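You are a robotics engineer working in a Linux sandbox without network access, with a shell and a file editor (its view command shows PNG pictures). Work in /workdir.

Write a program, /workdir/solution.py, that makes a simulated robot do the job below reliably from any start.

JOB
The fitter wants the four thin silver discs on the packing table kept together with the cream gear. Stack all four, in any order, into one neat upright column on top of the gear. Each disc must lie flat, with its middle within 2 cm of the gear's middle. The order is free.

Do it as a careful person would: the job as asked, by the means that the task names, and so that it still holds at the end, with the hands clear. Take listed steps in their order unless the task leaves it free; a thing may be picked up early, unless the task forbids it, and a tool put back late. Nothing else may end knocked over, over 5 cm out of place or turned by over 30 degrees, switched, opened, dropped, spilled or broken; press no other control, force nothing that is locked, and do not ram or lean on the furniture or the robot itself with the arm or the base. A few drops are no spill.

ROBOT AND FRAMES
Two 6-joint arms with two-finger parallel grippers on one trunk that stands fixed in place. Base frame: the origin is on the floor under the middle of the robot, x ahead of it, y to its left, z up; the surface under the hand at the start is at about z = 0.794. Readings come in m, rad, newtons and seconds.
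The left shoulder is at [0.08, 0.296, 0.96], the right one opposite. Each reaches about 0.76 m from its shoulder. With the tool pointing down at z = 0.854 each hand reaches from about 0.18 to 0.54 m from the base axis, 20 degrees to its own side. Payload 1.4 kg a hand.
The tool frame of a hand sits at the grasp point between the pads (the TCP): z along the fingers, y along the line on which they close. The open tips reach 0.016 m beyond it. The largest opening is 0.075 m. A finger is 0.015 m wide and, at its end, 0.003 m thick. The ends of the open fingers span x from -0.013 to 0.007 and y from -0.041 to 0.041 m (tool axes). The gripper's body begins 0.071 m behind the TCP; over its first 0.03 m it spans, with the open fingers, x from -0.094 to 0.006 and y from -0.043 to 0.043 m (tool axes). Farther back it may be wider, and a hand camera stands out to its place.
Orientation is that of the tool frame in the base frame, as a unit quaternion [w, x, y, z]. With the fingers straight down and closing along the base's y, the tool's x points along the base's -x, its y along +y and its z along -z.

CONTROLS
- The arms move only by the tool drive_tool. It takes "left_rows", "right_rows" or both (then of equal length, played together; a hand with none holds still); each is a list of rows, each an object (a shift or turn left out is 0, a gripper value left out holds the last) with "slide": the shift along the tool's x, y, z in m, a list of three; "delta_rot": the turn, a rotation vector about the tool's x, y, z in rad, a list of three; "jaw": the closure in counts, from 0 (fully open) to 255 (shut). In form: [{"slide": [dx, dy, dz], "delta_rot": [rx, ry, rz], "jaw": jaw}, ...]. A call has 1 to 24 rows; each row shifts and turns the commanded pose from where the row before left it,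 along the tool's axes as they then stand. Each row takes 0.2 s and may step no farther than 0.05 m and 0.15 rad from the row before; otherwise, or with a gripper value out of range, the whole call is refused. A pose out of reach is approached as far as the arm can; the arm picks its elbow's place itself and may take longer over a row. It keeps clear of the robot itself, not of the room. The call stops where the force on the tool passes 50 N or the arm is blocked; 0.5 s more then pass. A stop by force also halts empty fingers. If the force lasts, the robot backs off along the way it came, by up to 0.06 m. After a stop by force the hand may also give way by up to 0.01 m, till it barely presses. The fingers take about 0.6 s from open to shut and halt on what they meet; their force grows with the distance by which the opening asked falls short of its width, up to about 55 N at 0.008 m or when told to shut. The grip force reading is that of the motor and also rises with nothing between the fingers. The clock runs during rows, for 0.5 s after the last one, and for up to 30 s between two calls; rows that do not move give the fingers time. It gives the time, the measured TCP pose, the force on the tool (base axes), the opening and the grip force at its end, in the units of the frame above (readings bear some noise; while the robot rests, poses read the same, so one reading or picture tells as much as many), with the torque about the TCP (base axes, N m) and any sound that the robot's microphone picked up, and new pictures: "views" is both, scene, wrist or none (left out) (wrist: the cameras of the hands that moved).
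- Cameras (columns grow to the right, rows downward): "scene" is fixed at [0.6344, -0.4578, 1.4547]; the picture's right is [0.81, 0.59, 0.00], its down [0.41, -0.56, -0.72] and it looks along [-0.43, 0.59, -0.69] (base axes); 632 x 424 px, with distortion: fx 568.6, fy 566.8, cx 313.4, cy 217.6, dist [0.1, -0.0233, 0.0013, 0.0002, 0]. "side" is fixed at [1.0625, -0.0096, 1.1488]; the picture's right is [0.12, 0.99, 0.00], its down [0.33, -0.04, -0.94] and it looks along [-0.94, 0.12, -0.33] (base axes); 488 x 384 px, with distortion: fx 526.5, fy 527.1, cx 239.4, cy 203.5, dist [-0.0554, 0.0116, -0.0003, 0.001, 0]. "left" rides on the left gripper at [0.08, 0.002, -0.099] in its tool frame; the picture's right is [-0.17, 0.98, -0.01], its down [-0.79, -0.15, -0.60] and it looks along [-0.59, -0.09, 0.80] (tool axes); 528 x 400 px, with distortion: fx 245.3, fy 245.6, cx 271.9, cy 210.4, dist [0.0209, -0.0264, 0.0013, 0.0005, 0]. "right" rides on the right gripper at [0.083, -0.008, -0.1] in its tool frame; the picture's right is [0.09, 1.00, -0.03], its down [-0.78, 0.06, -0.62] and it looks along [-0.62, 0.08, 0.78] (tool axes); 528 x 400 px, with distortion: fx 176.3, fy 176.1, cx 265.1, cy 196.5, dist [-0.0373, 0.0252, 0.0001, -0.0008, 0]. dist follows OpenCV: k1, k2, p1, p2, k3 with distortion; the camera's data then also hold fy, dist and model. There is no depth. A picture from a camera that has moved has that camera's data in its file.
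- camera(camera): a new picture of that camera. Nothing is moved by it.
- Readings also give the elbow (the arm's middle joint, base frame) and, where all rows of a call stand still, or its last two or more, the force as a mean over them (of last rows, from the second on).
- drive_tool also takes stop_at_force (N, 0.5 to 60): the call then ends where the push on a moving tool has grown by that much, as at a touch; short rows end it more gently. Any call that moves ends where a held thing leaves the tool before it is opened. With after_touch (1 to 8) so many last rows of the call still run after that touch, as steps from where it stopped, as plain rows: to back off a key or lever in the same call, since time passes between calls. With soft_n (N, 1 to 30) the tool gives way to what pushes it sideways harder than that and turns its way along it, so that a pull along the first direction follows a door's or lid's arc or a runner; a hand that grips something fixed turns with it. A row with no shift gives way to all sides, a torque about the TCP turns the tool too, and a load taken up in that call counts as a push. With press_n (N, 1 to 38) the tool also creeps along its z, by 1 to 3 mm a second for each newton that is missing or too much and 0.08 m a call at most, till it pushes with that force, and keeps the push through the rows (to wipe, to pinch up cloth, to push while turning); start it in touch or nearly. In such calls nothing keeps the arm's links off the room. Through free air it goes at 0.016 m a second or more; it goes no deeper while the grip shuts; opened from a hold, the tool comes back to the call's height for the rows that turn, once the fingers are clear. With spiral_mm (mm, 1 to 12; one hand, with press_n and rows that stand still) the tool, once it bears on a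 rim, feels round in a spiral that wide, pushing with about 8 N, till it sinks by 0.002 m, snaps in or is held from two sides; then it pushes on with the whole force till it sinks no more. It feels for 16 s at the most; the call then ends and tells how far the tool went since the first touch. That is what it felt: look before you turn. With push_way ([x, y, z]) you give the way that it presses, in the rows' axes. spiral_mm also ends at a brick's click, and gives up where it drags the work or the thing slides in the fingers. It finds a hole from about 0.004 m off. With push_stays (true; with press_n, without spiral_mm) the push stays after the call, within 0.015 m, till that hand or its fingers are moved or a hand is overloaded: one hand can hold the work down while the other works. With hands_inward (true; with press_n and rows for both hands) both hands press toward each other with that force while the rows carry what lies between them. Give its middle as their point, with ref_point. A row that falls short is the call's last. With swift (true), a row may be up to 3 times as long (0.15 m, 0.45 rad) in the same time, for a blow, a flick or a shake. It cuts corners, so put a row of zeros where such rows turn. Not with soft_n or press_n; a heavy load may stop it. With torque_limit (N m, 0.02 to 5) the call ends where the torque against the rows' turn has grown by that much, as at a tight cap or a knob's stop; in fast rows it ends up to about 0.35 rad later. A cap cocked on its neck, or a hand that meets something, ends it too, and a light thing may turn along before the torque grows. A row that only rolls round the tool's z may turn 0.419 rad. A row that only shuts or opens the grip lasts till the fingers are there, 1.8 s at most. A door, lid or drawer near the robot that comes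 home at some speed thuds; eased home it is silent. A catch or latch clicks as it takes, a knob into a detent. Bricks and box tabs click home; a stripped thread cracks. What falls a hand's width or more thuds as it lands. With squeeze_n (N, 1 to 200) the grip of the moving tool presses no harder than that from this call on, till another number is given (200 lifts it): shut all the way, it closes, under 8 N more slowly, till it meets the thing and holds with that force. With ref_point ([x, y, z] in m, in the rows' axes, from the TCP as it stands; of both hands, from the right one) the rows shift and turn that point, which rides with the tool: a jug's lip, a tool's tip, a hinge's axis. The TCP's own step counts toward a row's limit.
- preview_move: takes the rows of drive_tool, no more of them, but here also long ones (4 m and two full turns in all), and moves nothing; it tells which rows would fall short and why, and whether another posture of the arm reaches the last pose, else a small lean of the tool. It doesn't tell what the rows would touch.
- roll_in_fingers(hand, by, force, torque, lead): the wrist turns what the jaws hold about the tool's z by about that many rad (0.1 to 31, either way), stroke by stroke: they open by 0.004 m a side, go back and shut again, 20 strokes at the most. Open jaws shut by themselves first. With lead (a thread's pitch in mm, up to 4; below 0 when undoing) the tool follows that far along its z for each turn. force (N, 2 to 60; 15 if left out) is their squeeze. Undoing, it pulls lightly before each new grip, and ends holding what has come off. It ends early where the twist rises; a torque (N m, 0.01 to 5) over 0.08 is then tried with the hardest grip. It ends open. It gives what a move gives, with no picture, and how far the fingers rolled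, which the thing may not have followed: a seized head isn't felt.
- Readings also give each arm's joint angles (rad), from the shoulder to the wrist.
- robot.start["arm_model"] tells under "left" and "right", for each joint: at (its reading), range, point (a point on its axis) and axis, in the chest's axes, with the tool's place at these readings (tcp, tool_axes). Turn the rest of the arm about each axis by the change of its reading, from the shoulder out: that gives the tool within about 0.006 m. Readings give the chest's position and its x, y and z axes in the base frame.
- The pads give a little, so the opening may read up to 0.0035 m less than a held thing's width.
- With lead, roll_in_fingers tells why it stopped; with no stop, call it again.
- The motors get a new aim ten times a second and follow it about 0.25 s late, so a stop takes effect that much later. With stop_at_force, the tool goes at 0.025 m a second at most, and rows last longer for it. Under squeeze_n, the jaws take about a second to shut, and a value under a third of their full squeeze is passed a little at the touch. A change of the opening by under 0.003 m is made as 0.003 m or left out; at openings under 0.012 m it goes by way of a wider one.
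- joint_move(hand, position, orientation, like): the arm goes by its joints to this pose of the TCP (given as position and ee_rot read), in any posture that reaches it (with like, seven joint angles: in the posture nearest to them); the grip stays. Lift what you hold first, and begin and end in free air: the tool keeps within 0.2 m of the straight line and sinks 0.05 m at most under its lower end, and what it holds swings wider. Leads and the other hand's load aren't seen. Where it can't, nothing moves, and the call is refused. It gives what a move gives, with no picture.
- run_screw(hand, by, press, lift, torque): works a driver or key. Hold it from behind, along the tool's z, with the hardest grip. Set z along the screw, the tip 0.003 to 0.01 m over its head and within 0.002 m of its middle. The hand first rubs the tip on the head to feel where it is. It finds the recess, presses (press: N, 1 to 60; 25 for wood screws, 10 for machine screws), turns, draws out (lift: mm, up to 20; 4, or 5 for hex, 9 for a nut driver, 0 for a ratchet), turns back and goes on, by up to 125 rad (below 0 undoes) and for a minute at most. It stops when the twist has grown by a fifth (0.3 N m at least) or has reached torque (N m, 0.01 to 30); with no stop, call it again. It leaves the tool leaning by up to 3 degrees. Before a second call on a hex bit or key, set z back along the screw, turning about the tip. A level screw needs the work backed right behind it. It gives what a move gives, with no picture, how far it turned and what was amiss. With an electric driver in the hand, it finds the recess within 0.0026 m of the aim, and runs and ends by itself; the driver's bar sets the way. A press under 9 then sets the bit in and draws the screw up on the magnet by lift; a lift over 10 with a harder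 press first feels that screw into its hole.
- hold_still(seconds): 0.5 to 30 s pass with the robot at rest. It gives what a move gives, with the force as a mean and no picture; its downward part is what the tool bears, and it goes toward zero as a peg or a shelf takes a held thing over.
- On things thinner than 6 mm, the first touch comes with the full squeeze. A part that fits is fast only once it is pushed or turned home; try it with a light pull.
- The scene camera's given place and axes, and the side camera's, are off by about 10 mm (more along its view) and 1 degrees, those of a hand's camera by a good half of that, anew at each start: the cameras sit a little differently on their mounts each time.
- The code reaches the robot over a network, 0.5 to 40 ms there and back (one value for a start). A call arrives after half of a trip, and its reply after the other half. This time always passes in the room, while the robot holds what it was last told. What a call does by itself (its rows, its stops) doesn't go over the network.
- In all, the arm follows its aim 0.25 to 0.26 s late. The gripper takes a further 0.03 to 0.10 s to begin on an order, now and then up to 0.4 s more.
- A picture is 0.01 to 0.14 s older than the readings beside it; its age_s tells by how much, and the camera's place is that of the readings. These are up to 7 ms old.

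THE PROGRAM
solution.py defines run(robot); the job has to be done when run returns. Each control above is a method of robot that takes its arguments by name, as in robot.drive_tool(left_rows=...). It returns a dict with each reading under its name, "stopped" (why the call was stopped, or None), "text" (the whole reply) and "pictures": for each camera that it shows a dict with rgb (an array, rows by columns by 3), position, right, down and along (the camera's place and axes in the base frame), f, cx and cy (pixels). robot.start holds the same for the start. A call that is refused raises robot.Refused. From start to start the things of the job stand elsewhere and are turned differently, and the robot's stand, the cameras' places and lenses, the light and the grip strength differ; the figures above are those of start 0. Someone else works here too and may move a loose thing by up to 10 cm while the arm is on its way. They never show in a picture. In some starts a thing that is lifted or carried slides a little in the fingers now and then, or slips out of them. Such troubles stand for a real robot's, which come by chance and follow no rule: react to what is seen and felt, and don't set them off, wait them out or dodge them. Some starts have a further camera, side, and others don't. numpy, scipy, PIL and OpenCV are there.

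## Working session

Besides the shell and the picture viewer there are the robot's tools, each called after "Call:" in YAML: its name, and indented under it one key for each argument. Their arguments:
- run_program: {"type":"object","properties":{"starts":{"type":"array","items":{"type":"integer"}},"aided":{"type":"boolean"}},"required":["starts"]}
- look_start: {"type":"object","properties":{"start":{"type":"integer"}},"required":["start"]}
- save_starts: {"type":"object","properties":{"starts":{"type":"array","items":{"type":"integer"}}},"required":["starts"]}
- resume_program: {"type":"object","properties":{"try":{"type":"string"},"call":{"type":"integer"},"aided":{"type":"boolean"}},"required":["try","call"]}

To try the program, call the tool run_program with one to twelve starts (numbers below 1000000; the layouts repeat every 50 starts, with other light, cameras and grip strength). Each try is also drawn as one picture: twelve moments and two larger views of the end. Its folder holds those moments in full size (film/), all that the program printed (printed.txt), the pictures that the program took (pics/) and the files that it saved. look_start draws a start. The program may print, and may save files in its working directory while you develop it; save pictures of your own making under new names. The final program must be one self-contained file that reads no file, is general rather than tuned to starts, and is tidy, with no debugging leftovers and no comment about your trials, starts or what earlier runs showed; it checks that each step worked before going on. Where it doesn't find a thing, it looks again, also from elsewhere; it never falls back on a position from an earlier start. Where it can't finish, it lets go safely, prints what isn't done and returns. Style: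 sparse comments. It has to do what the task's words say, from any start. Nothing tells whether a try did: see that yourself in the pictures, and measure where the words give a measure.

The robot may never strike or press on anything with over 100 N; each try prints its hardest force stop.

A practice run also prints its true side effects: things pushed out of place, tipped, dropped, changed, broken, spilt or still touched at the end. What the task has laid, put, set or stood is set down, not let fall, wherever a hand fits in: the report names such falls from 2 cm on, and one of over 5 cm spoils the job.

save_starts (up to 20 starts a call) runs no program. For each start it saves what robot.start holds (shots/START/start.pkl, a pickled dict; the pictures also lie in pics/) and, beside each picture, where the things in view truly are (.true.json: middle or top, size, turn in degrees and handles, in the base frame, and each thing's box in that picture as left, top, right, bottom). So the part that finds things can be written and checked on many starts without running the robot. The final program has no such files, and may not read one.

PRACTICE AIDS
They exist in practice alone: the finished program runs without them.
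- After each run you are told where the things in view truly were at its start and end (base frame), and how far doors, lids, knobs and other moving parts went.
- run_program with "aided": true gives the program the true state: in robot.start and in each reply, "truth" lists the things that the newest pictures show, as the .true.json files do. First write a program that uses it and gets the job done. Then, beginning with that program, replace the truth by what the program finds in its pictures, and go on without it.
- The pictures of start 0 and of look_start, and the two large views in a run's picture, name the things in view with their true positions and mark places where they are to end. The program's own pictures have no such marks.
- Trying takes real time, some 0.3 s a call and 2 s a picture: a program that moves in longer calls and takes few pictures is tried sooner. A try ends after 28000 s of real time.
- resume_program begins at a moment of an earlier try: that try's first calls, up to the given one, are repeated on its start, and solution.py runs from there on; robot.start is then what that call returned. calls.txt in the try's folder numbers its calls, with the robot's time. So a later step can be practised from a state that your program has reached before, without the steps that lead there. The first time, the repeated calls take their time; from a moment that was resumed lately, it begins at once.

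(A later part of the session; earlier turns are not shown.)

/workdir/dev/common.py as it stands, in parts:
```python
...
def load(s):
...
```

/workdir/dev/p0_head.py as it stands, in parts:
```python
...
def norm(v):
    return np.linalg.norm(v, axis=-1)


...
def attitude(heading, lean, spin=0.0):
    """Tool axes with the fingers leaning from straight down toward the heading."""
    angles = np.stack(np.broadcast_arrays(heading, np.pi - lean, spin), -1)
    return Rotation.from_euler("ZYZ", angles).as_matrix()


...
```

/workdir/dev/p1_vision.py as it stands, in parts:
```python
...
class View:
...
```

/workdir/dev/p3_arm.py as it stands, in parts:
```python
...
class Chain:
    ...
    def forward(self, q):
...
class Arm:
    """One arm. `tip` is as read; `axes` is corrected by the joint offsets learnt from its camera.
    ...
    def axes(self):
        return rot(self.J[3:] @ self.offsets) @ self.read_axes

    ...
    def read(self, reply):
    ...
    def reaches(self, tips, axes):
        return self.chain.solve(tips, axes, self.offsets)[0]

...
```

```bash
cd /workdir/dev && cat p2_fit.py && cat p3_arm.py
```

```text
# ---------------------------------------------------------------- fine measurement

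def jacobian(f, x):
    return np.stack([(f(x + d) - f(x - d)) / 2e-4 for d in 1e-4 * np.eye(len(x))], -1)


def kalman(x, P, H, misfit, sigma):
    gain = np.linalg.solve(H @ P @ H.T + np.eye(len(H)) * sigma ** 2, H @ P).T
    return x + gain @ misfit, P - gain @ H @ P


def outward(outline):
    along = np.roll(outline, -1, 0) - np.roll(outline, 1, 0)
    normal = unit(np.c_[along[:, 1], -along[:, 0]])
    return normal * np.sign(((outline - outline.mean(0)) * normal).sum())


def edge_strength(view, outline, reach):
    """Sharp edges along the outline's normals; soft shadows and reflections are left out."""
    offsets = np.arange(-reach, reach + 0.01, 0.25)
    uv = outline[:, None] + offsets[:, None] * outward(outline)[:, None]
    profile = ndimage.gaussian_filter(sample(view.rgb, uv, cv2.INTER_CUBIC), (0.6, 2, 0), mode=["wrap", "nearest", "nearest"])
    slope = np.gradient(profile, 0.25, axis=1)
    strength = norm(slope) - norm(ndimage.gaussian_filter1d(slope, 7, axis=1))
    return offsets, np.maximum(strength, 0) * sample(view.free, uv)


def fit_rim(view, outline_of, x0, P0):
    """Fit a disc's rim, given a prior; returns the state, its covariance and the share of rim found."""
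    outline, J = outline_of(x0), jacobian(outline_of, x0)
    values, vectors = np.linalg.eigh(P0)
    root = vectors * np.sqrt(np.maximum(values, 0))
    root = root @ np.linalg.svd(np.einsum("ni,nij->nj", outward(outline), J) @ root)[2][:5].T
    draws = 1.3 * np.random.default_rng(0).standard_normal((12000, 5))
    slope = np.stack(np.gradient(blur(view.rgb, 0.8) - blur(view.rgb, 2.5), axis=(1, 0)), -1)
    uv = outline + (draws @ root.T @ J.reshape(-1, len(x0)).T).reshape(len(draws), -1, 2)
    local, normal = sample(slope.mean(2) * view.free[..., None], uv), outward(outline)
    across, power = (local * normal).sum(-1) ** 2, (local ** 2).sum(-1)
    merit = ((2 * across - power) / (power + 2.0)).mean(1) - 0.003 * norm(draws) ** 2
    fits = []
    for draw in draws[np.argsort(-merit)[:6]]:
        x = x0 + root @ draw
        for window in (2.0, 1.5, 1.0, 0.8, 0.6, 0.6):
            outline = outline_of(x)
            H = np.einsum("ni,nij->nj", outward(outline), J)
            offsets, strength = edge_strength(view, outline, 7)
            pull = strength ** 2 * np.exp(-0.5 * (offsets / window) ** 2) + 1e-9
            miss, peak = pull @ offsets / pull.sum(1), np.sqrt(pull.max(1))
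            base = x
            for _ in range(2):
                weight = peak ** 2 / (peak ** 2 + 9) / (1 + ((miss - H @ (x - base)) / window) ** 2)
                x, P = kalman(x0, P0, H, miss + H @ (base - x0), 1.3 / np.sqrt(weight))
        quality = weight.sum() / max(sample(view.free, outline).sum(), 0.6 * len(outline))
        surprise = (x - x0) @ np.linalg.solve(P0, x - x0)
        fits.append((x, P, quality - 0.004 * surprise))
    return max(fits, key=lambda fit: fit[2])


def fit_gear(view, project, x0, P0):
    """Fit the gear's wheel to the outer bounds of its cream silhouette."""
    wheel = np.vstack([GEAR_R * CIRCLE, GEAR_R * CIRCLE + WHEEL_H * UP])
    around = project(x0, np.vstack([r * CIRCLE for r in (0.045, 0.055, 0.065)]))
    bare = sample(view.free, around) > 0.99
    if bare.sum() < 20:
        return x0, P0, 0.0
    outline = project(x0, wheel)
    spans = [np.arange(max(lo - 25, 0), min(hi + 25, size), 0.4)
             for lo, hi, size in zip(outline.min(0), outline.max(0), view.rgb.shape[1::-1])]
    uv = np.stack(np.meshgrid(*spans), -1)
    smooth = blur(view.rgb, 0.7)
    light, red, yellow = np.moveaxis(tint(sample(smooth, uv)) - table_tint(tint(sample(smooth, around))[bare]), -1, 0)
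    usable = (sample(view.free, uv) > 0.5) & (np.abs(red - 0.02) < 0.15) & (light > -1.6)
    if (usable & (yellow > 0.09)).sum() < 500:
        return x0, P0, 0.0
    level = np.percentile(yellow[usable & (yellow > 0.09)], 50)
    labels, _ = ndimage.label(ndimage.binary_opening(usable & (yellow > 0.5 * level), iterations=2))
    sizes = np.bincount(labels.ravel(), minlength=2)
    points = uv[(labels > 0) & (sizes[labels] > 0.2 * sizes[1:].max())]
    if len(points) < 500:
        return x0, P0, 0.0
    ways = CIRCLE[:, :2]
    bounds = (points @ ways.T).max(0)
    column = np.vstack([(DISC_R + 0.005) * CIRCLE + h * UP for h in (GEAR_H, COLUMN_H)])
    x = x0
    for window in (12, 6, 3, 2, 1.5, 1.5):
        free = view.free.copy()
        blank(free, project(x, column), 0)
        outline = project(x, wheel)
        outer = (outline @ ways.T).argmax(0)
        visible = sample(cv2.erode(free, np.ones((7, 7))), outline[outer])
        H = np.einsum("ni,nij->nj", ways, jacobian(lambda y: project(y, wheel[outer]), x))
        miss = bounds - (outline[outer] * ways).sum(1)
        weight = visible / (1 + (miss / window) ** 2) ** 2 + 1e-9
        x, P = kalman(x0, P0, H, miss + H @ (x - x0), 2.0 / np.sqrt(weight))
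    return x, P, weight.sum() / max(visible.sum(), 30)


def blank(mask, uv, margin):
    hull = cv2.convexHull(np.clip(np.round(uv), -3000, 3000).astype(np.int32))
    cv2.fillConvexPoly(mask, hull, 0)
    cv2.polylines(mask, [hull], True, 0, 1 + margin)


def lens_place(view, tip, axes, width):
    """The hand camera's place from the tip in tool axes, found from the two dark fingertips."""
    side, sight = axes[:, 1], tip - view.position
    ahead = unit(np.cross(side, sight))
    step = 2e-4
    a, b = np.arange(-0.022, 0.022, step), np.arange(-0.025, 0.02, step)
    lhs, rhs = np.zeros((3, 3)), np.zeros(3)
    for corner in (tip - side * (width / 2 + 0.002), tip + side * (width / 2 + 0.002)):
        grid = corner + a[None, :, None] * side + b[:, None, None] * ahead
        patch = sample(view.rgb.mean(2), view.project(grid), cv2.INTER_CUBIC)
        dark, bright = np.percentile(patch, [1, 70])
        labels, _ = ndimage.label(patch < (dark + bright) / 2)
        if bright < 2.2 * dark + 25 or not labels[0].any():
            return None
        rows, cols = np.nonzero(labels == np.bincount(labels[0])[1:].argmax() + 1)
        end = cols[rows > rows.max() - 0.002 / step]
        if rows.max() > len(b) - 5 or np.ptp(end) * step > 0.006:
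            return None
        ray = unit(grid[rows.max(), round(end.mean())] - view.position)
        lhs += np.eye(3) - np.outer(ray, ray)
        rhs += corner - ray * (ray @ corner)
    return (np.linalg.solve(lhs, rhs) - tip) @ axes


# ---------------------------------------------------------------- arms

class Chain:
    """Kinematics of one arm's tip, for many postures at once."""

    def __init__(self, start, side):
        model = start["arm_model"][side]
        origin, chest = np.array(start["chest position"]), np.array(start["chest axes"])
        self.joints = [i for i, (low, high) in enumerate(model["range"]) if high > low]
        self.at, limits, points, axes = (np.array(model[k])[self.joints] for k in ("at", "range", "point", "axis"))
        self.points, self.axes = origin + points @ chest, unit(axes @ chest)
        self.tool = Rotation.from_matrix((np.array(model["tool_axes"]) @ chest).T).as_matrix()
        self.tip = origin + np.array(model["tcp"]) @ chest + self.tool @ TIP
        self.foot = self.points[0, :2]
        self.low, self.high = limits[:, 0] + 0.2, limits[:, 1] - 0.2
        self.low[2] = 0.68  # keeps the elbow bent

    def forward(self, q):
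        R, shift, points, axes = np.tile(np.eye(3), (len(q), 1, 1)), 0.0, [], []
        for point, axis, angle in zip(self.points, self.axes, (q - self.at).T):
            points.append(R @ point + shift)
            axes.append(R @ axis)
            R = R @ rot(angle[:, None] * axis)
            shift = points[-1] - R @ point
        tip = R @ self.tip + shift
        J = np.stack([np.c_[np.cross(a, tip - p), a] for p, a in zip(points, axes)], -1)
        return tip, R @ self.tool, J

    def solve(self, tips, axes, offsets):
        """Which poses can be reached, and the axes as they would read there."""
        axes = np.reshape(axes, (-1, 3, 3))
        tips = np.broadcast_to(tips, (len(axes), 3))
        q = np.tile([self.at[0], 0.7, 1.5, 0.6, np.pi / 2, 0.0], (len(axes), 1))
        q[:, 0] += (bearing(tips[:, :2] - self.foot) - bearing(self.points[3, :2] - self.foot)) * self.axes[0, 2]
        for _ in range(20):
            tip, R, J = self.forward(q)
            read = rot(-J[:, 3:] @ offsets) @ axes
            error = np.c_[tips - tip, rotvec(read @ R.transpose(0, 2, 1))]
            Jt = J.transpose(0, 2, 1)
            step = np.linalg.solve(Jt @ J + 1e-4 * np.eye(6), Jt @ error[..., None])[..., 0]
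            q = np.clip(q + np.clip(step, -0.4, 0.4), self.low, self.high)
        return norm(error) < 0.001, read


def hand_parts(width):
    """Points that outline each finger and the gripper's body, from the tip in tool axes."""
    z = np.linspace(0.016, -0.06, 9)
    thick = np.interp(-z, [-0.016, 0.012, 0.055], [0.003, 0.007, 0.024])
    back = np.interp(-z, [-0.016, 0.06], [-0.008, -0.085])
    finger = np.array([[(x, width / 2 + y, zi) for x in np.linspace(0.007, b, 5) for y in (0, t)]
                       for zi, t, b in zip(z, thick, back)])
    slices = [np.vstack(finger[i:i + 2]) * [1, sign, 1] for i in range(len(z) - 1) for sign in (1, -1)]
    body = np.array([(x, y, zi) for x in np.linspace(0.007, -0.094, 5)
                     for y in np.linspace(-0.045, 0.045, 5) for zi in (-0.062, -0.1)])
    return [part - TIP for part in slices + [body]]


class Arm:
    """One arm. `tip` is as read; `axes` is corrected by the joint offsets learnt from its camera.

    `belief` holds the sighted thing's place (0:3), the joint offsets (3:9) and the relative
    size errors of disc and gear (9, 10).
    """

    def __init__(self, robot, side):
        self.robot, self.side = robot, side
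        self.chain = Chain(robot.start, side)
        self.belief = np.zeros(11)
        self.spread = np.diag(np.r_[[0.03] * 3, np.radians([1, 2.5, 2.5, 3.5, 2.5, 2.5]), 0.015, 0.015] ** 2)
        self.q = None
        self.read(robot.start)
        self.aim_tip, self.aim_axes = self.tip, self.read_axes
        self.sag = np.zeros(3)
        self.lens = (View(robot.start["pictures"][side]).position - self.tip) @ self.read_axes
        self.lens_readings = []
        self.parked = False

    @property
    def offsets(self):
        return self.belief[3:9]

    @property
    def axes(self):
        return rot(self.J[3:] @ self.offsets) @ self.read_axes

    @property
    def target(self):
        return self.belief[:3].copy()

    def read(self, reply):
        w, x, y, z = reply[f"{self.side}_ee_rot"]
        self.read_axes = Rotation.from_quat([x, y, z, w]).as_matrix()
        tip = np.array(reply[f"{self.side}_position"]) + self.read_axes @ TIP
        q = np.array(reply[f"{self.side}_joint angles"])[self.chain.joints]
        J = self.chain.forward(q[None])[2][0]
        if self.q is not None:
            F = np.eye(11)
            F[:3, 3:9] = self.J[:3] - J[:3]
            drift = np.r_[[0.004 ** 2 * norm(tip - self.tip)] * 3,
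                          np.radians([0, 0.3, 0.3, 0.6, 0.3, 0.3]) ** 2 * norm(q - self.q), 0, 0]
            self.belief, self.spread = F @ self.belief, F @ self.spread @ F.T + np.diag(drift)
        self.tip, self.q, self.J, self.width = tip, q, J, reply[f"{self.side}_width"]

    def send(self, rows, **options):
        try:
            reply = self.robot.drive_tool(**{f"{self.side}_rows": rows}, **options)
        except self.robot.Refused as refusal:
            raise Setback(f"a move was refused: {refusal}") from refusal
        self.read(reply)
        trouble = reply["stopped"] or next((key for key in reply if "out of reach" in key), None)
        if trouble:
            self.aim_tip, self.aim_axes = self.tip + self.sag, self.read_axes
            raise Setback(trouble)
        return reply

    def follow(self, tips, axes):
        """Command the tip through these poses, one row each."""
        self.parked = False
        for first in range(0, len(tips), 24):
            rows, tip, R = [], self.aim_tip, self.aim_axes
            for next_tip, next_R in zip(tips[first:first + 24], axes[first:first + 24]):
                slide = (next_tip - next_R @ TIP - tip + R @ TIP) @ R
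                rows.append({"slide": slide.tolist(), "delta_rot": rotvec(R.T @ next_R).tolist()})
                tip, R = next_tip, next_R
            self.send(rows)
            self.aim_tip, self.aim_axes = tip, R

    def arc(self, start, start_axes, end, end_axes, stride):
        """Poses from start to end, swinging round the arm's foot."""
        a, b = start[:2] - self.chain.foot, end[:2] - self.chain.foot
        swing = bearing(b) - bearing(a)
        turn = rotvec(rot(-swing * UP) @ end_axes @ start_axes.T)
        length = norm([swing * max(norm(a), norm(b)), norm(b) - norm(a), end[2] - start[2]])
        s = np.linspace(0, 1, 2 + int(max(length / stride, (abs(swing) + norm(turn)) / 0.11)))[1:]
        swung = rot(np.outer(s * swing, UP))
        radial = (swung @ np.r_[unit(a), 0]) * (norm(a) + s * (norm(b) - norm(a)))[:, None]
        tips = np.r_[self.chain.foot, start[2]] + radial + np.outer(s * (end[2] - start[2]), UP)
        return tips, swung @ rot(np.outer(s, turn)) @ start_axes

    def move(self, tip, axes, stride=0.03, within=0.01):
        read = self.chain.solve(tip, axes, self.offsets)[1][0]
        for _ in range(3):
            tips, turns = self.arc(self.aim_tip, self.aim_axes, tip + self.sag, read, stride)
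            self.follow([*tips, tips[-1]], [*turns, turns[-1]])
            self.sag = self.sag + 0.6 * (tip - self.tip)
            if norm(tip - self.tip) < within:
                return
        if norm(tip - self.tip) > 0.02:
            self.sag = np.zeros(3)
            raise Setback("the hand did not get where it was sent")

    def nudge(self, shift, axes=None):
        turn = np.zeros(3) if axes is None else np.clip(0.5 * rotvec(axes @ self.axes.T), -0.03, 0.03)
        s = np.linspace(0, 1, 2 + int(norm(shift) / 0.012))[1:]
        self.follow(self.aim_tip + np.outer(s, shift), rot(np.outer(s, turn)) @ self.aim_axes)

    def rise(self, z):
        """Straight up, to z at least."""
        for _ in range(6):
            if self.tip[2] >= z:
                return
            self.nudge((z - self.tip[2] + 0.008) * UP)

    def lower(self, goal, axes, feel):
        """Come straight down to goal(), or, with feel, until the hand stalls on something.

        Returns the height reached. The joints' friction hides a light touch from the force
        reading, so a touch is told by the tip no longer following its command.
        """
        stalled, level, under_way = 0.0, self.tip[2], False
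        for _ in range(90):
            miss = goal() - self.tip
            gap = -miss[2]
            if not feel and gap < 0.0004:
                return self.tip[2]
            if gap < -0.03:
                break
            step = np.clip(0.45 * (gap - 0.006 * feel), 0.0018 if feel else 0.0008, 0.02)
            if not under_way:
                step = max(step, 0.003)
            steer = stalled < 0.002 or not under_way
            self.nudge(np.r_[np.clip(0.6 * miss[:2], -0.01, 0.01) * steer, -step], axes if steer else None)
            if level - self.tip[2] > 0.0004 + 0.1 * stalled:
                under_way = under_way or level - self.tip[2] > 0.5 * step
                stalled, level = 0.0, self.tip[2]
            else:
                stalled += step
            if stalled > (0.007 + step * (gap > 0.02) if under_way else 0.035):
                self.nudge((stalled + 0.003) * UP)
                return level
        raise Setback("the hand met nothing where it should have")

    def grip(self, width):
        jaw = round(255 * (1 - width / OPEN))
        self.send([{"jaw": jaw}, {}, {}], squeeze_n=SQUEEZE)
        for _ in range(3):
            before = self.width
            if abs(before - width) < 0.002:
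                return
            self.send([{}])
            if abs(self.width - before) < 0.0005:
                return

    def holds_disc(self):
        return abs(self.width - 2 * DISC_R + 0.001) < 0.004

    def reaches(self, tips, axes):
        return self.chain.solve(tips, axes, self.offsets)[0]

    def camera_points(self):
        middle = self.lens + 0.022 * unit(self.lens)
        stalk = [middle - [back, 0, 0] for back in (0.03, 0.06)]
        return np.vstack([middle + 0.014 * CIRCLE[::9, [0, 2, 1]], middle + [[0, 0.014, 0], [0, -0.014, 0]], stalk])

    def picture(self):
        """A view from the hand camera, placed by the present belief, with the fingers masked."""
        view = View(self.send([{}], views="wrist")["pictures"][self.side])
        if self.width > OPEN - 0.003 and len(self.lens_readings) < 7:
            lens = lens_place(view, self.tip, self.read_axes, self.width)
            if lens is not None:
                self.lens_readings.append(lens)
                self.lens = np.median(self.lens_readings, axis=0)
        view.position = self.tip + self.axes @ self.lens
        view.axes = self.axes @ self.read_axes.T @ view.axes
        view.tool = self.axes
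        for part in hand_parts(self.width):
            blank(view.free, view.project(self.tip + part @ self.axes.T), 3)
        return view

    def projector(self, view, size):
        """Maps a belief and a shape round the sighted thing to pixels."""
        def project(x, shape):
            local = (x[:3] + shape * [1 + x[size], 1 + x[size], 1] - self.tip) @ rot(self.J[3:] @ x[3:9])
            return view.project(self.tip + local @ self.read_axes @ view.tool.T)
        return project

    def expect(self, place, across, height):
        self.belief[:3] = place
        self.spread[:3], self.spread[:, :3] = 0, 0
        self.spread[:3, :3] = np.diag([across, across, height]) ** 2

    def observe(self, H, misfit, sigma):
        self.belief, self.spread = kalman(self.belief, self.spread, H, np.atleast_1d(misfit), sigma)

    def acquire(self, view, place, doubt):
        """Start to follow a thing that this view shows at about that place."""
        self.expect(place, 0.05, doubt)
        H = jacobian(lambda x: self.projector(view, 9)(x, np.zeros(3)), self.belief)
        self.observe(H, np.zeros(2), 0.004 * view.focal[0] / norm(place - view.position))

    def sight(self, view, kind):
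        if kind == "gear":
            x, P, quality = fit_gear(view, self.projector(view, 10), self.belief, self.spread)
        else:
            project = self.projector(view, 9)
            x, P, quality = fit_rim(view, lambda y: project(y, RIM), self.belief, self.spread)
        if quality > GOOD_FIT:
            self.belief, self.spread = x, P
        return quality > GOOD_FIT

    def disc_near(self, view, place, doubt, slant):
        """Measure a disc off the table; returns its underside's middle, its slant and the fit."""
        project = self.projector(view, 9)

        def outline(y):
            return project(np.r_[y[:3], self.belief[3:]], RIM @ rot([y[3], y[4], 0]).T)

        x, _, quality = fit_rim(view, outline, np.r_[place, 0, 0], np.diag(np.r_[doubt, slant, slant] ** 2))
        return x[:3], x[3:], quality
```

```bash
cd /workdir/dev && cat common.py explib.py t1.py; ls /workdir /workdir/runs; cat /workdir/solution.py | tail -80
```

```text
import pickle, json, glob, os, numpy as np
def load(s):
    d=pickle.load(open(f'/workdir/shots/{s}/start.pkl','rb'))
    th=[]
    for f in sorted(glob.glob(f'/workdir/shots/{s}/pics/*.true.json')):
        cam=os.path.basename(f).split('_')[1].split('.')[0]
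        for t in json.load(open(f))['things']:
            for u in th:
                if u['name']==t['name'] and u['centre']==t['centre']:
                    u['boxes'][cam]=t.get('box');break
            else:
                t['boxes']={cam:t.get('box')}; th.append(t)
    return d,th
import numpy as np, pickle
from scipy.spatial.transform import Rotation as Rot
np.set_printoptions(precision=4,suppress=True,linewidth=200)
LOG=[]
def save(): pickle.dump(LOG,open('log.pkl','wb'))
def pose(r,h):
    q=r[h+'_ee_rot']; return np.array(r[h+'_position']),Rot.from_quat([q[1],q[2],q[3],q[0]]).as_matrix()
def orient(yaw,tilt,roll=0):
    return Rot.from_euler('ZXY',[yaw,roll,np.pi-tilt]).as_matrix()
class Arm:
    def __init__(s,robot,h):
        s.robot=robot;s.h=h;s.r=robot.start;s.cp,s.cR=pose(s.r,h)
    def rows(s,p,R,step=.04,turn=.13,n=1):
        rv=Rot.from_matrix(s.cR.T@R).as_rotvec()
        n=int(max(n,np.ceil(np.linalg.norm(p-s.cp)/step),np.ceil(np.linalg.norm(rv)/turn)))
        out=[];Rk=s.cR
        for i in range(n):
            out.append({'slide':list(Rk.T@(p-s.cp)/n),'delta_rot':list(rv/n)});Rk=Rk@Rot.from_rotvec(rv/n).as_matrix()
        return out
    def go(s,p,R=None,tag='',jaw=None,n=1,still=0,**kw):
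        p=np.array(p,float);R=s.cR if R is None else R
        rows=s.rows(p,R,n=n)+[{'slide':[0,0,0]} for _ in range(still)]
        if jaw is not None: rows[0]['jaw']=jaw
        s.r=s.robot.drive_tool(**{s.h+'_rows':rows},**kw);s.cp,s.cR=p,R
        s.show(tag);return s.r
    def show(s,tag):
        m,M=pose(s.r,s.h);LOG.append((tag,s.h,s.cp.copy(),s.cR.copy(),s.r))
        0 and print(tag,"t",s.r['t'],'p',m,'err',np.round((m-s.cp)*1e3,1),'rot',np.round(np.degrees(Rot.from_matrix(M@s.cR.T).as_rotvec()),1),'F',s.r[s.h+'_ft_force'],'w',s.r[s.h+'_width'],s.r[s.h+'_grip_force'],s.r['stopped'])
from common import *
import time
exec(open('p0_head.py').read()+open('p1_vision.py').read())
import collections
S=collections.defaultdict(list)
for s in range(40):
    d,th=load(s)
    for cam in ('scene','side'):
        t0=time.time(); f=TopView(View(d['pictures'][cam]),(0.38,0),(0.56,1.12),TABLE_GUESS).things(); dt=time.time()-t0
        used=[]
        for t in th:
            k='disc' if 'disc' in t['name'] else 'gear' if 'gear' in t['name'] else 'other'
            c=[u for u in f if u.kind==k and norm(u.xy-t['centre'][:2])<(.07 if cam=='scene' else .12) and u not in used]
            if not c: print(s,cam,'miss',k,t['centre'],t['boxes'][cam]);continue
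            u=min(c,key=lambda u:norm(u.xy-t['centre'][:2])-.1*u.score);used.append(u);S[cam,k].append((u.score,norm(u.xy-t['centre'][:2])))
        fp=[(u.kind,u.xy.round(2).tolist(),round(u.score,2)) for u in f if u not in used and u.kind!='other']
        if fp: print(s,cam,'fp',fp)
print(dt)
for k,v in S.items(): v=np.array(v);print(k,len(v),np.percentile(v[:,0],[0,5,50]).round(2),np.percentile(v[:,1],[50,95,100]).round(3))
/workdir:
dev
pics
runs
shots
solution.py
start0

/workdir/runs:
003_start0
004_start0
004_start10
004_start5
005_start0
import numpy as np, pickle
from scipy.spatial.transform import Rotation as Rot
np.set_printoptions(precision=4,suppress=True,linewidth=200)
LOG=[]
def save(): pickle.dump(LOG,open('log.pkl','wb'))
def pose(r,h):
    q=r[h+'_ee_rot']; return np.array(r[h+'_position']),Rot.from_quat([q[1],q[2],q[3],q[0]]).as_matrix()
def orient(yaw,tilt,roll=0):
    return Rot.from_euler('ZXY',[yaw,roll,np.pi-tilt]).as_matrix()
class Arm:
    def __init__(s,robot,h):
        s.robot=robot;s.h=h;s.r=robot.start;s.cp,s.cR=pose(s.r,h)
    def rows(s,p,R,step=.04,turn=.13,n=1):
        rv=Rot.from_matrix(s.cR.T@R).as_rotvec()
        n=int(max(n,np.ceil(np.linalg.norm(p-s.cp)/step),np.ceil(np.linalg.norm(rv)/turn)))
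        out=[];Rk=s.cR
        for i in range(n):
            out.append({'slide':list(Rk.T@(p-s.cp)/n),'delta_rot':list(rv/n)});Rk=Rk@Rot.from_rotvec(rv/n).as_matrix()
        return out
    def go(s,p,R=None,tag='',jaw=None,n=1,still=0,**kw):
        p=np.array(p,float);R=s.cR if R is None else R
        rows=s.rows(p,R,n=n)+[{'slide':[0,0,0]} for _ in range(still)]
        if jaw is not None: rows[0]['jaw']=jaw
        s.r=s.robot.drive_tool(**{s.h+'_rows':rows},**kw);s.cp,s.cR=p,R
        s.show(tag);return s.r
    def show(s,tag):
        m,M=pose(s.r,s.h);LOG.append((tag,s.h,s.cp.copy(),s.cR.copy(),s.r))
        0 and print(tag,"t",s.r['t'],'p',m,'err',np.round((m-s.cp)*1e3,1),'rot',np.round(np.degrees(Rot.from_matrix(M@s.cR.T).as_rotvec()),1),'F',s.r[s.h+'_ft_force'],'w',s.r[s.h+'_width'],s.r[s.h+'_grip_force'],s.r['stopped'])
def truth(r,name): return [t for t in r['truth'] if name in t['name']]
def descend(a,xy,R,zmin,tag):
    stall=0;last=pose(a.r,a.h)[0][2];zs=[]
    for i in range(60):
        m,M=pose(a.r,a.h)
        step=0.005 if m[2]>zmin+0.015 else 0.002
        e=(xy-m[:2])*(0.7 if stall==0 else 0)
        a.go(a.cp+[e[0],e[1],-step],R,tag)
        z=pose(a.r,a.h)[0][2];zs.append(round((z-zmin)*1e3,1))
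        stall=stall+step if last-z<0.2*step else 0
        last=z
        if stall>=0.006 and z<zmin+0.012: break
    print(tag,[float(z) for z in zs[-10:]],'xyerr',(pose(a.r,a.h)[0][:2]-xy)*1e3)
    a.go(a.cp+[0,0,0.009],R,tag)
def run(robot):
    LOG.append(('start',None,None,None,robot.start))
    arms={h:Arm(robot,h) for h in ('left','right')}
    base={'left':np.array([.06,.3]),'right':np.array([.06,-.3])}
    def park(h): arms[h].go([0.28,base[h][1]*1.15,1.0],orient(0,0.2),'park')
    for h in arms: park(h)
    th=truth(robot.start,'disc'); zt=th[0]['foot_top_z'][0]
    g=np.array(truth(robot.start,'gear')[0]['centre'][:2])
    def near(r,p): return min(truth(r,'disc'),key=lambda t:np.linalg.norm(np.array(t['centre'])-p))
    for k,t in enumerate(th):
        c=np.array(t['centre'][:2])
        h='left'
        a=arms[h]; d=c-base[h]; r=np.linalg.norm(d); yaw=np.arctan2(d[1],d[0]); u=d/r
        tilt=np.radians(np.clip((r-0.44)/0.004,12,50))
        R=orient(yaw,tilt)
        a.go(np.r_[c,zt+0.07],R,'hover',still=2)
        descend(a,c,R,zt+0.016,'pick')
        a.go(a.cp,tag='close',jaw=255,squeeze_n=20,still=3,views='wrist')
        n=near(a.r,a.cp);print('closed',a.r[h+'_width'],a.r[h+'_grip_force'],n['centre'],n['tilt'],n['foot_top_z'],pose(a.r,h)[0])
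        a.go(a.cp+[0,0,0.075],tag='lift',n=4,views='wrist')
        d=g-base[h];R=orient(np.arctan2(d[1],d[0]),tilt)
        a.go(np.r_[g,zt+0.085],R,'over',still=2,views='wrist')
        n=near(a.r,a.cp);m,M=pose(a.r,h);print('over',a.r[h+'_width'],n['tilt'],M.T@(n['centre']-m))
        off=np.array(n['centre'])-m
        descend(a,g-off[:2]+[[0,0],[0,0],[0.005,0],[0.0,0.004]][k],R,zt+0.016+0.022+0.005*k,'place')
        a.go(a.cp,tag='placed',views='wrist')
        a.go(a.cp,tag='open',jaw=60,still=2,views='wrist')
        a.go(a.cp+[0,0,0.05],tag='lift',n=4,views='wrist')
        print('g',g,[(t['centre'],t['tilt'],t['foot_top_z']) for t in truth(a.r,'disc') if t['centre'][2]>zt+0.01])
    park('left'); robot.camera(camera='side')
    c=robot.start['pictures']['scene']
    for sg in (1,-1):
      y=sg*c['along'];z=c['right'];R=np.c_[np.cross(y,z),y,z];q=Rot.from_matrix(R).as_quat()
      try:
        r=robot.joint_move(hand='right',position=list(c['position']+0.19*c['along']+0.05*c['right']+0.03*c['down']),orientation=[q[3],*q[:3]])
        r=robot.drive_tool(right_rows=[{}],views='scene');LOG.append(('tip','right',None,None,r))
      except robot.Refused as e: print(e)
    save()
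```

View /workdir/start0/pics/000_scene.png

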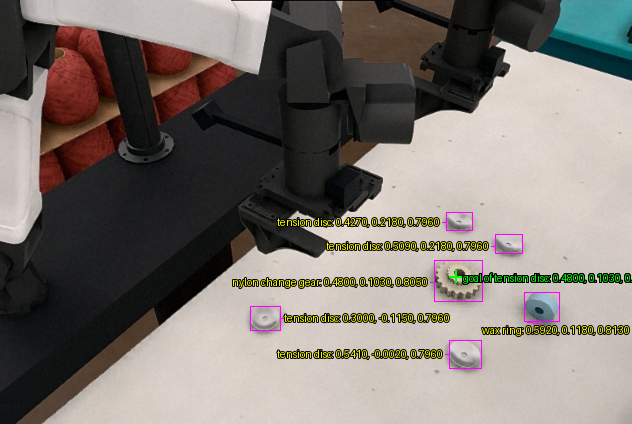

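View /workdir/start0/pics/000_left.png

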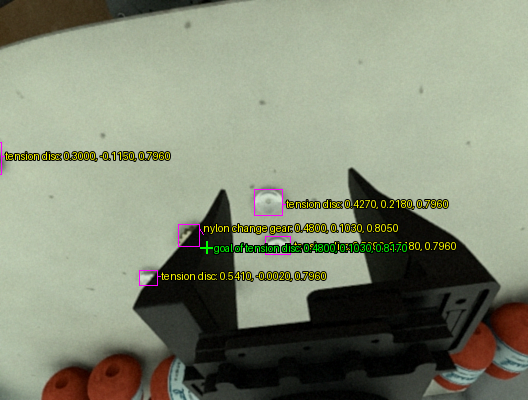

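```bash
cd /workdir/dev && time python t1.py 2>&1 | tail -50; cat r.py; ls ../runs/005_start0 ../runs/005_start0/*/ | head -60
```

```text
5 scene fp [('disc', [0.33, -0.25], 0.36), ('disc', [0.22, -0.04], 0.35)]
6 scene fp [('disc', [-0.15, -0.9], 0.32), ('disc', [-0.11, 0.17], 0.31), ('disc', [0.03, 0.12], 0.3)]
6 side fp [('disc', [0.61, -0.16], 0.54)]
9 scene fp [('gear', [-0.17, 1.06], 0.43)]
9 side fp [('disc', [0.39, 1.02], 0.34)]
10 side miss disc [0.521, -0.107, 0.792] [324, 240, 348, 253]
11 side miss disc [0.589, 0.08, 0.793] [120, 270, 149, 286]
12 side fp [('disc', [0.61, -0.02], 0.46), ('disc', [0.05, -0.44], 0.35)]
16 scene miss other [0.61, 0.056, 0.803] [326, 417, 359, 451]
16 side miss disc [0.36, 0.154, 0.798] [276, 285, 302, 302]
16 side miss other [0.61, 0.056, 0.803] [97, 286, 125, 310]
16 side fp [('gear', [0.75, -0.11], 0.43), ('gear', [0.61, 0.08], 0.38), ('gear', [0.76, 0.1], 0.37), ('gear', [0.37, 0.17], 0.37)]
17 side fp [('disc', [0.58, 0.03], 0.43)]
19 side fp [('disc', [0.48, -0.66], 0.63)]
20 side fp [('gear', [0.45, -0.81], 0.66), ('disc', [0.59, -0.08], 0.46)]
23 side miss disc [0.549, 0.144, 0.796] [372, 237, 396, 246]
24 side miss disc [0.35, 0.216, 0.802] [292, 230, 317, 241]
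31 side miss disc [0.65, -0.548, 0.784] [65, 226, 80, 233]
33 side fp [('disc', [0.52, -0.05], 0.46)]
34 side fp [('disc', [-0.02, 0.42], 0.31)]
36 scene fp [('gear', [0.61, 1.1], 0.43), ('disc', [0.78, 1.08], 0.39)]
39 side fp [('gear', [0.8, 0.48], 0.36)]
0.7527704238891602
('scene', 'disc') 160 [0.39 0.44 0.54] [0.02  0.044 0.054]
('scene', 'gear') 40 [1. 1. 1.] [0.022 0.041 0.044]
('scene', 'other') 33 [0.65 0.75 0.92] [0.019 0.036 0.037]
('side', 'disc') 154 [0.41 0.45 0.53] [0.02  0.051 0.079]
('side', 'gear') 40 [0.81 0.89 0.99] [0.016 0.039 0.058]
('side', 'other') 33 [0.62 0.82 0.96] [0.022 0.044 0.06 ]
from common import *
exec(open('p0_head.py').read()+open('p1_vision.py').read())
acc={z:[] for z in (.86,.88,.90)}
for s in range(40):
    d,th=load(s); v=View(d['pictures']['scene'])
    for z in acc:
        y,x=np.meshgrid(np.arange(-.5,.5,.002),np.arange(-.15,.3,.002)); uv=v.project(np.dstack([x,y,0*x+z]))
        acc[z].append(np.where(sample(v.free,uv)>.5,sample(v.rgb,uv).max(2)>55,np.nan))
im=np.hstack([np.nan_to_num(np.nanmean(a,0))*255 for a in acc.values()]).astype(np.uint8)
im[25::50,::3]=128;im[::3,::50]=128
cv2.imwrite('z.png',im)
../runs/005_start0:
calls.txt
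film
film.png
log.pkl
pics
printed.txt
solution.py

../runs/005_start0/film/:
00_0s.png
01_16s.png
02_29s.png
03_46s.png
04_56s.png
05_72s.png
06_83s.png
07_99s.png
08_111s.png
09_131s.png
10_147s.png
11_159s.png

../runs/005_start0/pics/:
000_left.json
000_left.png
000_right.json
000_right.png
000_scene.json
000_scene.png
000_side.json
000_side.png
026_left.json
026_left.png
028_left.json
028_left.png
029_left.json
029_left.png
050_left.json
050_left.png
051_left.json
051_left.png
052_left.json
052_left.png
072_left.json
072_left.png
074_left.json
074_left.png
075_left.json
075_left.png
098_left.json
098_left.png
099_left.json
099_left.png
100_left.json
100_left.png
125_left.json
125_left.png
126_left.json
126_left.png
real	1m4.922s
user	1m3.507s
sys	0m1.524s
```

```bash
cd /workdir/dev && cat > t3.py <<'EOF'
from common import *
import time
np.set_printoptions(precision=3,suppress=True,linewidth=200)
exec(''.join(open(f).read() for f in ('p0_head.py','p1_vision.py','p2_fit.py','p3_arm.py')))
class R: pass
rows=[]
for s in range(40):
    d,th=load(s); r=R(); r.start=d
    arms=[Arm(r,h) for h in ('left','right')]
    for a in arms:
        v=View(d['pictures'][a.side]); al=v.axes[:,2]@a.read_axes
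        ang=np.degrees(np.arctan2(-al[0],al[2])); half=np.degrees(np.arctan(v.centre[1]/v.focal[1]))
        rows.append([v.focal[0],*v.rgb.shape[:2],ang,half,ang-half,*a.lens, *(a.chain.forward(a.q[None])[0][0]-a.tip)])
    g=[t for t in th if 'gear' in t['name']][0]
    f=lambda t:'%.2f/%.2f'%tuple(norm(np.array(t['centre'][:2])-a.chain.foot) for a in arms)
    print(s,arms[0].tip[:2],arms[1].tip[:2],'gear',f(g),'discs',*[f(t) for t in th if 'disc' in t['name']])
print(np.percentile(rows,[0,10,50,90,100],axis=0))
a=arms[0]
print(a.chain.low,a.chain.high,a.chain.at)
for h in (0,0.06,0.14):
  for r in np.arange(.2,.74,.04):
    L=np.arange(0,62,2)
    t0=time.time();ok=a.reaches(np.r_[a.chain.foot+[r,0],.79+h],attitude(0,np.radians(L)))
    print(h,round(r,2),L[ok].min() if ok.any() else None,L[ok].max() if ok.any() else None,end=' | ')
  print(time.time()-t0)
EOF
python t3.py
```

```text
0 [0.313 0.236] [ 0.313 -0.094] gear 0.46/0.58 discs 0.38/0.63 0.48/0.30 0.46/0.69 0.57/0.57
1 [0.209 0.511] [ 0.264 -0.043] gear 0.56/0.69 discs 0.39/0.65 0.51/0.58 0.55/0.84 0.70/0.70
2 [0.284 0.422] [ 0.307 -0.24 ] gear 0.55/0.47 discs 0.48/0.65 0.67/0.29 0.69/0.72 0.77/0.46
3 [ 0.265 -0.016] [ 0.151 -0.545] gear 1.16/0.57 discs 0.95/0.37 1.09/0.49 1.14/0.59 1.20/0.60
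4 [0.343 0.185] [ 0.309 -0.105] gear 0.51/0.54 discs 0.43/0.69 0.59/0.35 0.52/0.68 0.74/0.62
5 [ 0.265 -0.025] [ 0.181 -0.623] gear 1.03/0.45 discs 0.99/0.45 0.87/0.28 1.16/0.59 1.20/0.60
6 [0.298 0.394] [ 0.282 -0.268] gear 0.63/0.36 discs 0.40/0.53 0.76/0.42 0.52/0.55 0.84/0.54
7 [0.271 0.449] [ 0.299 -0.133] gear 0.58/0.48 discs 0.48/0.68 0.51/0.32 0.50/0.62 0.71/0.43
8 [ 0.263 -0.039] [ 0.253 -0.398] gear 0.91/0.51 discs 0.73/0.44 1.01/0.53 0.99/0.69 0.97/0.61
9 [0.079 0.641] [0.263 0.046] gear 0.44/0.99 discs 0.54/1.13 0.60/1.12 0.60/1.20 0.57/1.11
10 [ 0.265 -0.02 ] [ 0.314 -0.411] gear 0.67/0.48 discs 0.61/0.50 0.80/0.35 0.71/0.60 0.81/0.49
11 [0.349 0.33 ] [ 0.264 -0.046] gear 0.48/0.74 discs 0.31/0.58 0.55/0.44 0.58/0.81 0.57/0.65
12 [0.248 0.104] [ 0.293 -0.147] gear 0.56/0.47 discs 0.29/0.50 0.52/0.39 0.52/0.55 0.68/0.54
13 [0.347 0.24 ] [ 0.26  -0.073] gear 0.45/0.57 discs 0.35/0.63 0.37/0.36 0.36/0.54 0.62/0.54
14 [0.217 0.354] [0.263 0.035] gear 0.40/0.93 discs 0.38/0.94 0.59/0.91 0.55/1.10 0.58/0.97
15 [0.256 0.468] [ 0.303 -0.122] gear 0.53/0.65 discs 0.37/0.60 0.65/0.39 0.46/0.60 0.61/0.43
16 [0.334 0.201] [ 0.309 -0.113] gear 0.54/0.56 discs 0.33/0.54 0.47/0.41 0.49/0.64 0.73/0.56
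17 [0.245 0.477] [ 0.246 -0.103] gear 0.50/0.50 discs 0.38/0.58 0.44/0.41 0.53/0.73 0.66/0.46
18 [0.26  0.057] [ 0.324 -0.216] gear 0.55/0.46 discs 0.44/0.37 0.61/0.28 0.67/0.69 0.78/0.54
19 [ 0.263 -0.036] [ 0.273 -0.428] gear 0.99/0.46 discs 0.83/0.45 0.98/0.39 1.01/0.58 1.05/0.46
20 [0.265 0.031] [ 0.303 -0.244] gear 0.56/0.46 discs 0.37/0.40 0.60/0.28 0.55/0.64 0.82/0.57
21 [0.295 0.141] [ 0.293 -0.146] gear 0.40/0.47 discs 0.30/0.52 0.55/0.36 0.51/0.64 0.62/0.35
22 [ 0.261 -0.042] [ 0.267 -0.364] gear 0.88/0.48 discs 0.75/0.47 0.87/0.34 1.04/0.71 0.98/0.49
23 [0.254 0.468] [ 0.291 -0.149] gear 0.48/0.45 discs 0.41/0.63 0.56/0.37 0.51/0.66 0.68/0.55
24 [0.296 0.257] [ 0.261 -0.054] gear 0.42/0.62 discs 0.30/0.59 0.48/0.57 0.47/0.72 0.60/0.55
25 [0.242 0.111] [ 0.303 -0.123] gear 0.40/0.43 discs 0.33/0.49 0.49/0.35 0.45/0.71 0.74/0.57
26 [0.079 0.648] [0.262 0.042] gear 0.49/1.04 discs 0.46/1.05 0.41/0.90 0.54/1.13 0.58/1.03
27 [0.291 0.154] [ 0.294 -0.145] gear 0.53/0.47 discs 0.37/0.49 0.70/0.47 0.57/0.79 0.61/0.59
28 [0.268 0.001] [ 0.151 -0.542] gear 1.05/0.46 discs 0.92/0.34 0.83/0.23 1.17/0.61 1.21/0.61
29 [0.288 0.157] [ 0.309 -0.112] gear 0.48/0.48 discs 0.33/0.64 0.54/0.32 0.41/0.61 0.67/0.49
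30 [0.301 0.385] [ 0.291 -0.261] gear 0.51/0.28 discs 0.50/0.53 0.68/0.39 0.57/0.53 0.76/0.37
31 [0.309 0.347] [ 0.268 -0.399] gear 0.74/0.42 discs 0.72/0.61 0.87/0.41 0.82/0.58 1.03/0.64
32 [ 0.265 -0.027] [ 0.152 -0.537] gear 1.01/0.45 discs 0.90/0.38 0.99/0.40 1.07/0.59 1.05/0.47
33 [0.261 0.056] [ 0.304 -0.243] gear 0.41/0.49 discs 0.31/0.44 0.66/0.25 0.51/0.48 0.52/0.29
34 [0.245 0.48 ] [ 0.257 -0.065] gear 0.38/0.41 discs 0.42/0.67 0.60/0.36 0.45/0.58 0.49/0.45
35 [0.288 0.156] [ 0.315 -0.087] gear 0.59/0.61 discs 0.40/0.59 0.45/0.38 0.55/0.80 0.72/0.56
36 [0.078 0.553] [0.263 0.046] gear 0.37/0.89 discs 0.39/0.98 0.42/0.86 0.40/0.96 0.64/1.06
37 [0.257 0.462] [ 0.299 -0.136] gear 0.55/0.49 discs 0.37/0.65 0.65/0.37 0.53/0.72 0.66/0.48
38 [0.261 0.462] [ 0.303 -0.123] gear 0.46/0.42 discs 0.39/0.57 0.59/0.37 0.58/0.76 0.71/0.54
39 [0.267 0.023] [ 0.288 -0.26 ] gear 0.48/0.29 discs 0.38/0.39 0.55/0.23 0.43/0.47 0.72/0.37
[[151.9   400.    528.     32.679  38.998 -19.487   0.07   -0.015  -0.121  -0.001  -0.001  -0.   ]
 [168.51  400.    528.     33.669  41.966 -13.447   0.071  -0.012  -0.12   -0.     -0.     -0.   ]
 [186.55  400.    528.     37.558  46.873  -8.847   0.076  -0.001  -0.117   0.     -0.     -0.   ]
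 [221.35  400.    528.     41.12   49.741  -2.957   0.08    0.01   -0.115   0.      0.      0.   ]
 [245.3   400.    528.     42.703  53.184   1.146   0.084   0.013  -0.111   0.001   0.001   0.001]]
[-2.383 -1.336  0.68  -1.336  0.235 -1.859] [2.819 1.859 2.854 1.336 2.907 1.859] [0.824 0.404 1.344 1.383 1.576 0.822]
0 0.2 0 26 | 0 0.24 0 34 | 0 0.28 0 42 | 0 0.32 0 50 | 0 0.36 0 60 | 0 0.4 0 60 | 0 0.44 0 60 | 0 0.48 4 60 | 0 0.52 14 60 | 0 0.56 22 60 | 0 0.6 30 60 | 0 0.64 40 60 | 0 0.68 50 60 | 0 0.72 60 60 | 0.00685572624206543
0.06 0.2 0 38 | 0.06 0.24 0 42 | 0.06 0.28 0 48 | 0.06 0.32 0 56 | 0.06 0.36 0 60 | 0.06 0.4 0 60 | 0.06 0.44 0 60 | 0.06 0.48 8 60 | 0.06 0.52 16 60 | 0.06 0.56 24 60 | 0.06 0.6 34 60 | 0.06 0.64 42 60 | 0.06 0.68 52 60 | 0.06 0.72 None None | 0.0070552825927734375
0.14 0.2 0 60 | 0.14 0.24 0 60 | 0.14 0.28 0 60 | 0.14 0.32 0 60 | 0.14 0.36 0 60 | 0.14 0.4 6 60 | 0.14 0.44 10 60 | 0.14 0.48 14 60 | 0.14 0.52 24 60 | 0.14 0.56 32 60 | 0.14 0.6 40 60 | 0.14 0.64 48 60 | 0.14 0.68 56 60 | 0.14 0.72 None None | 0.006563425064086914
```

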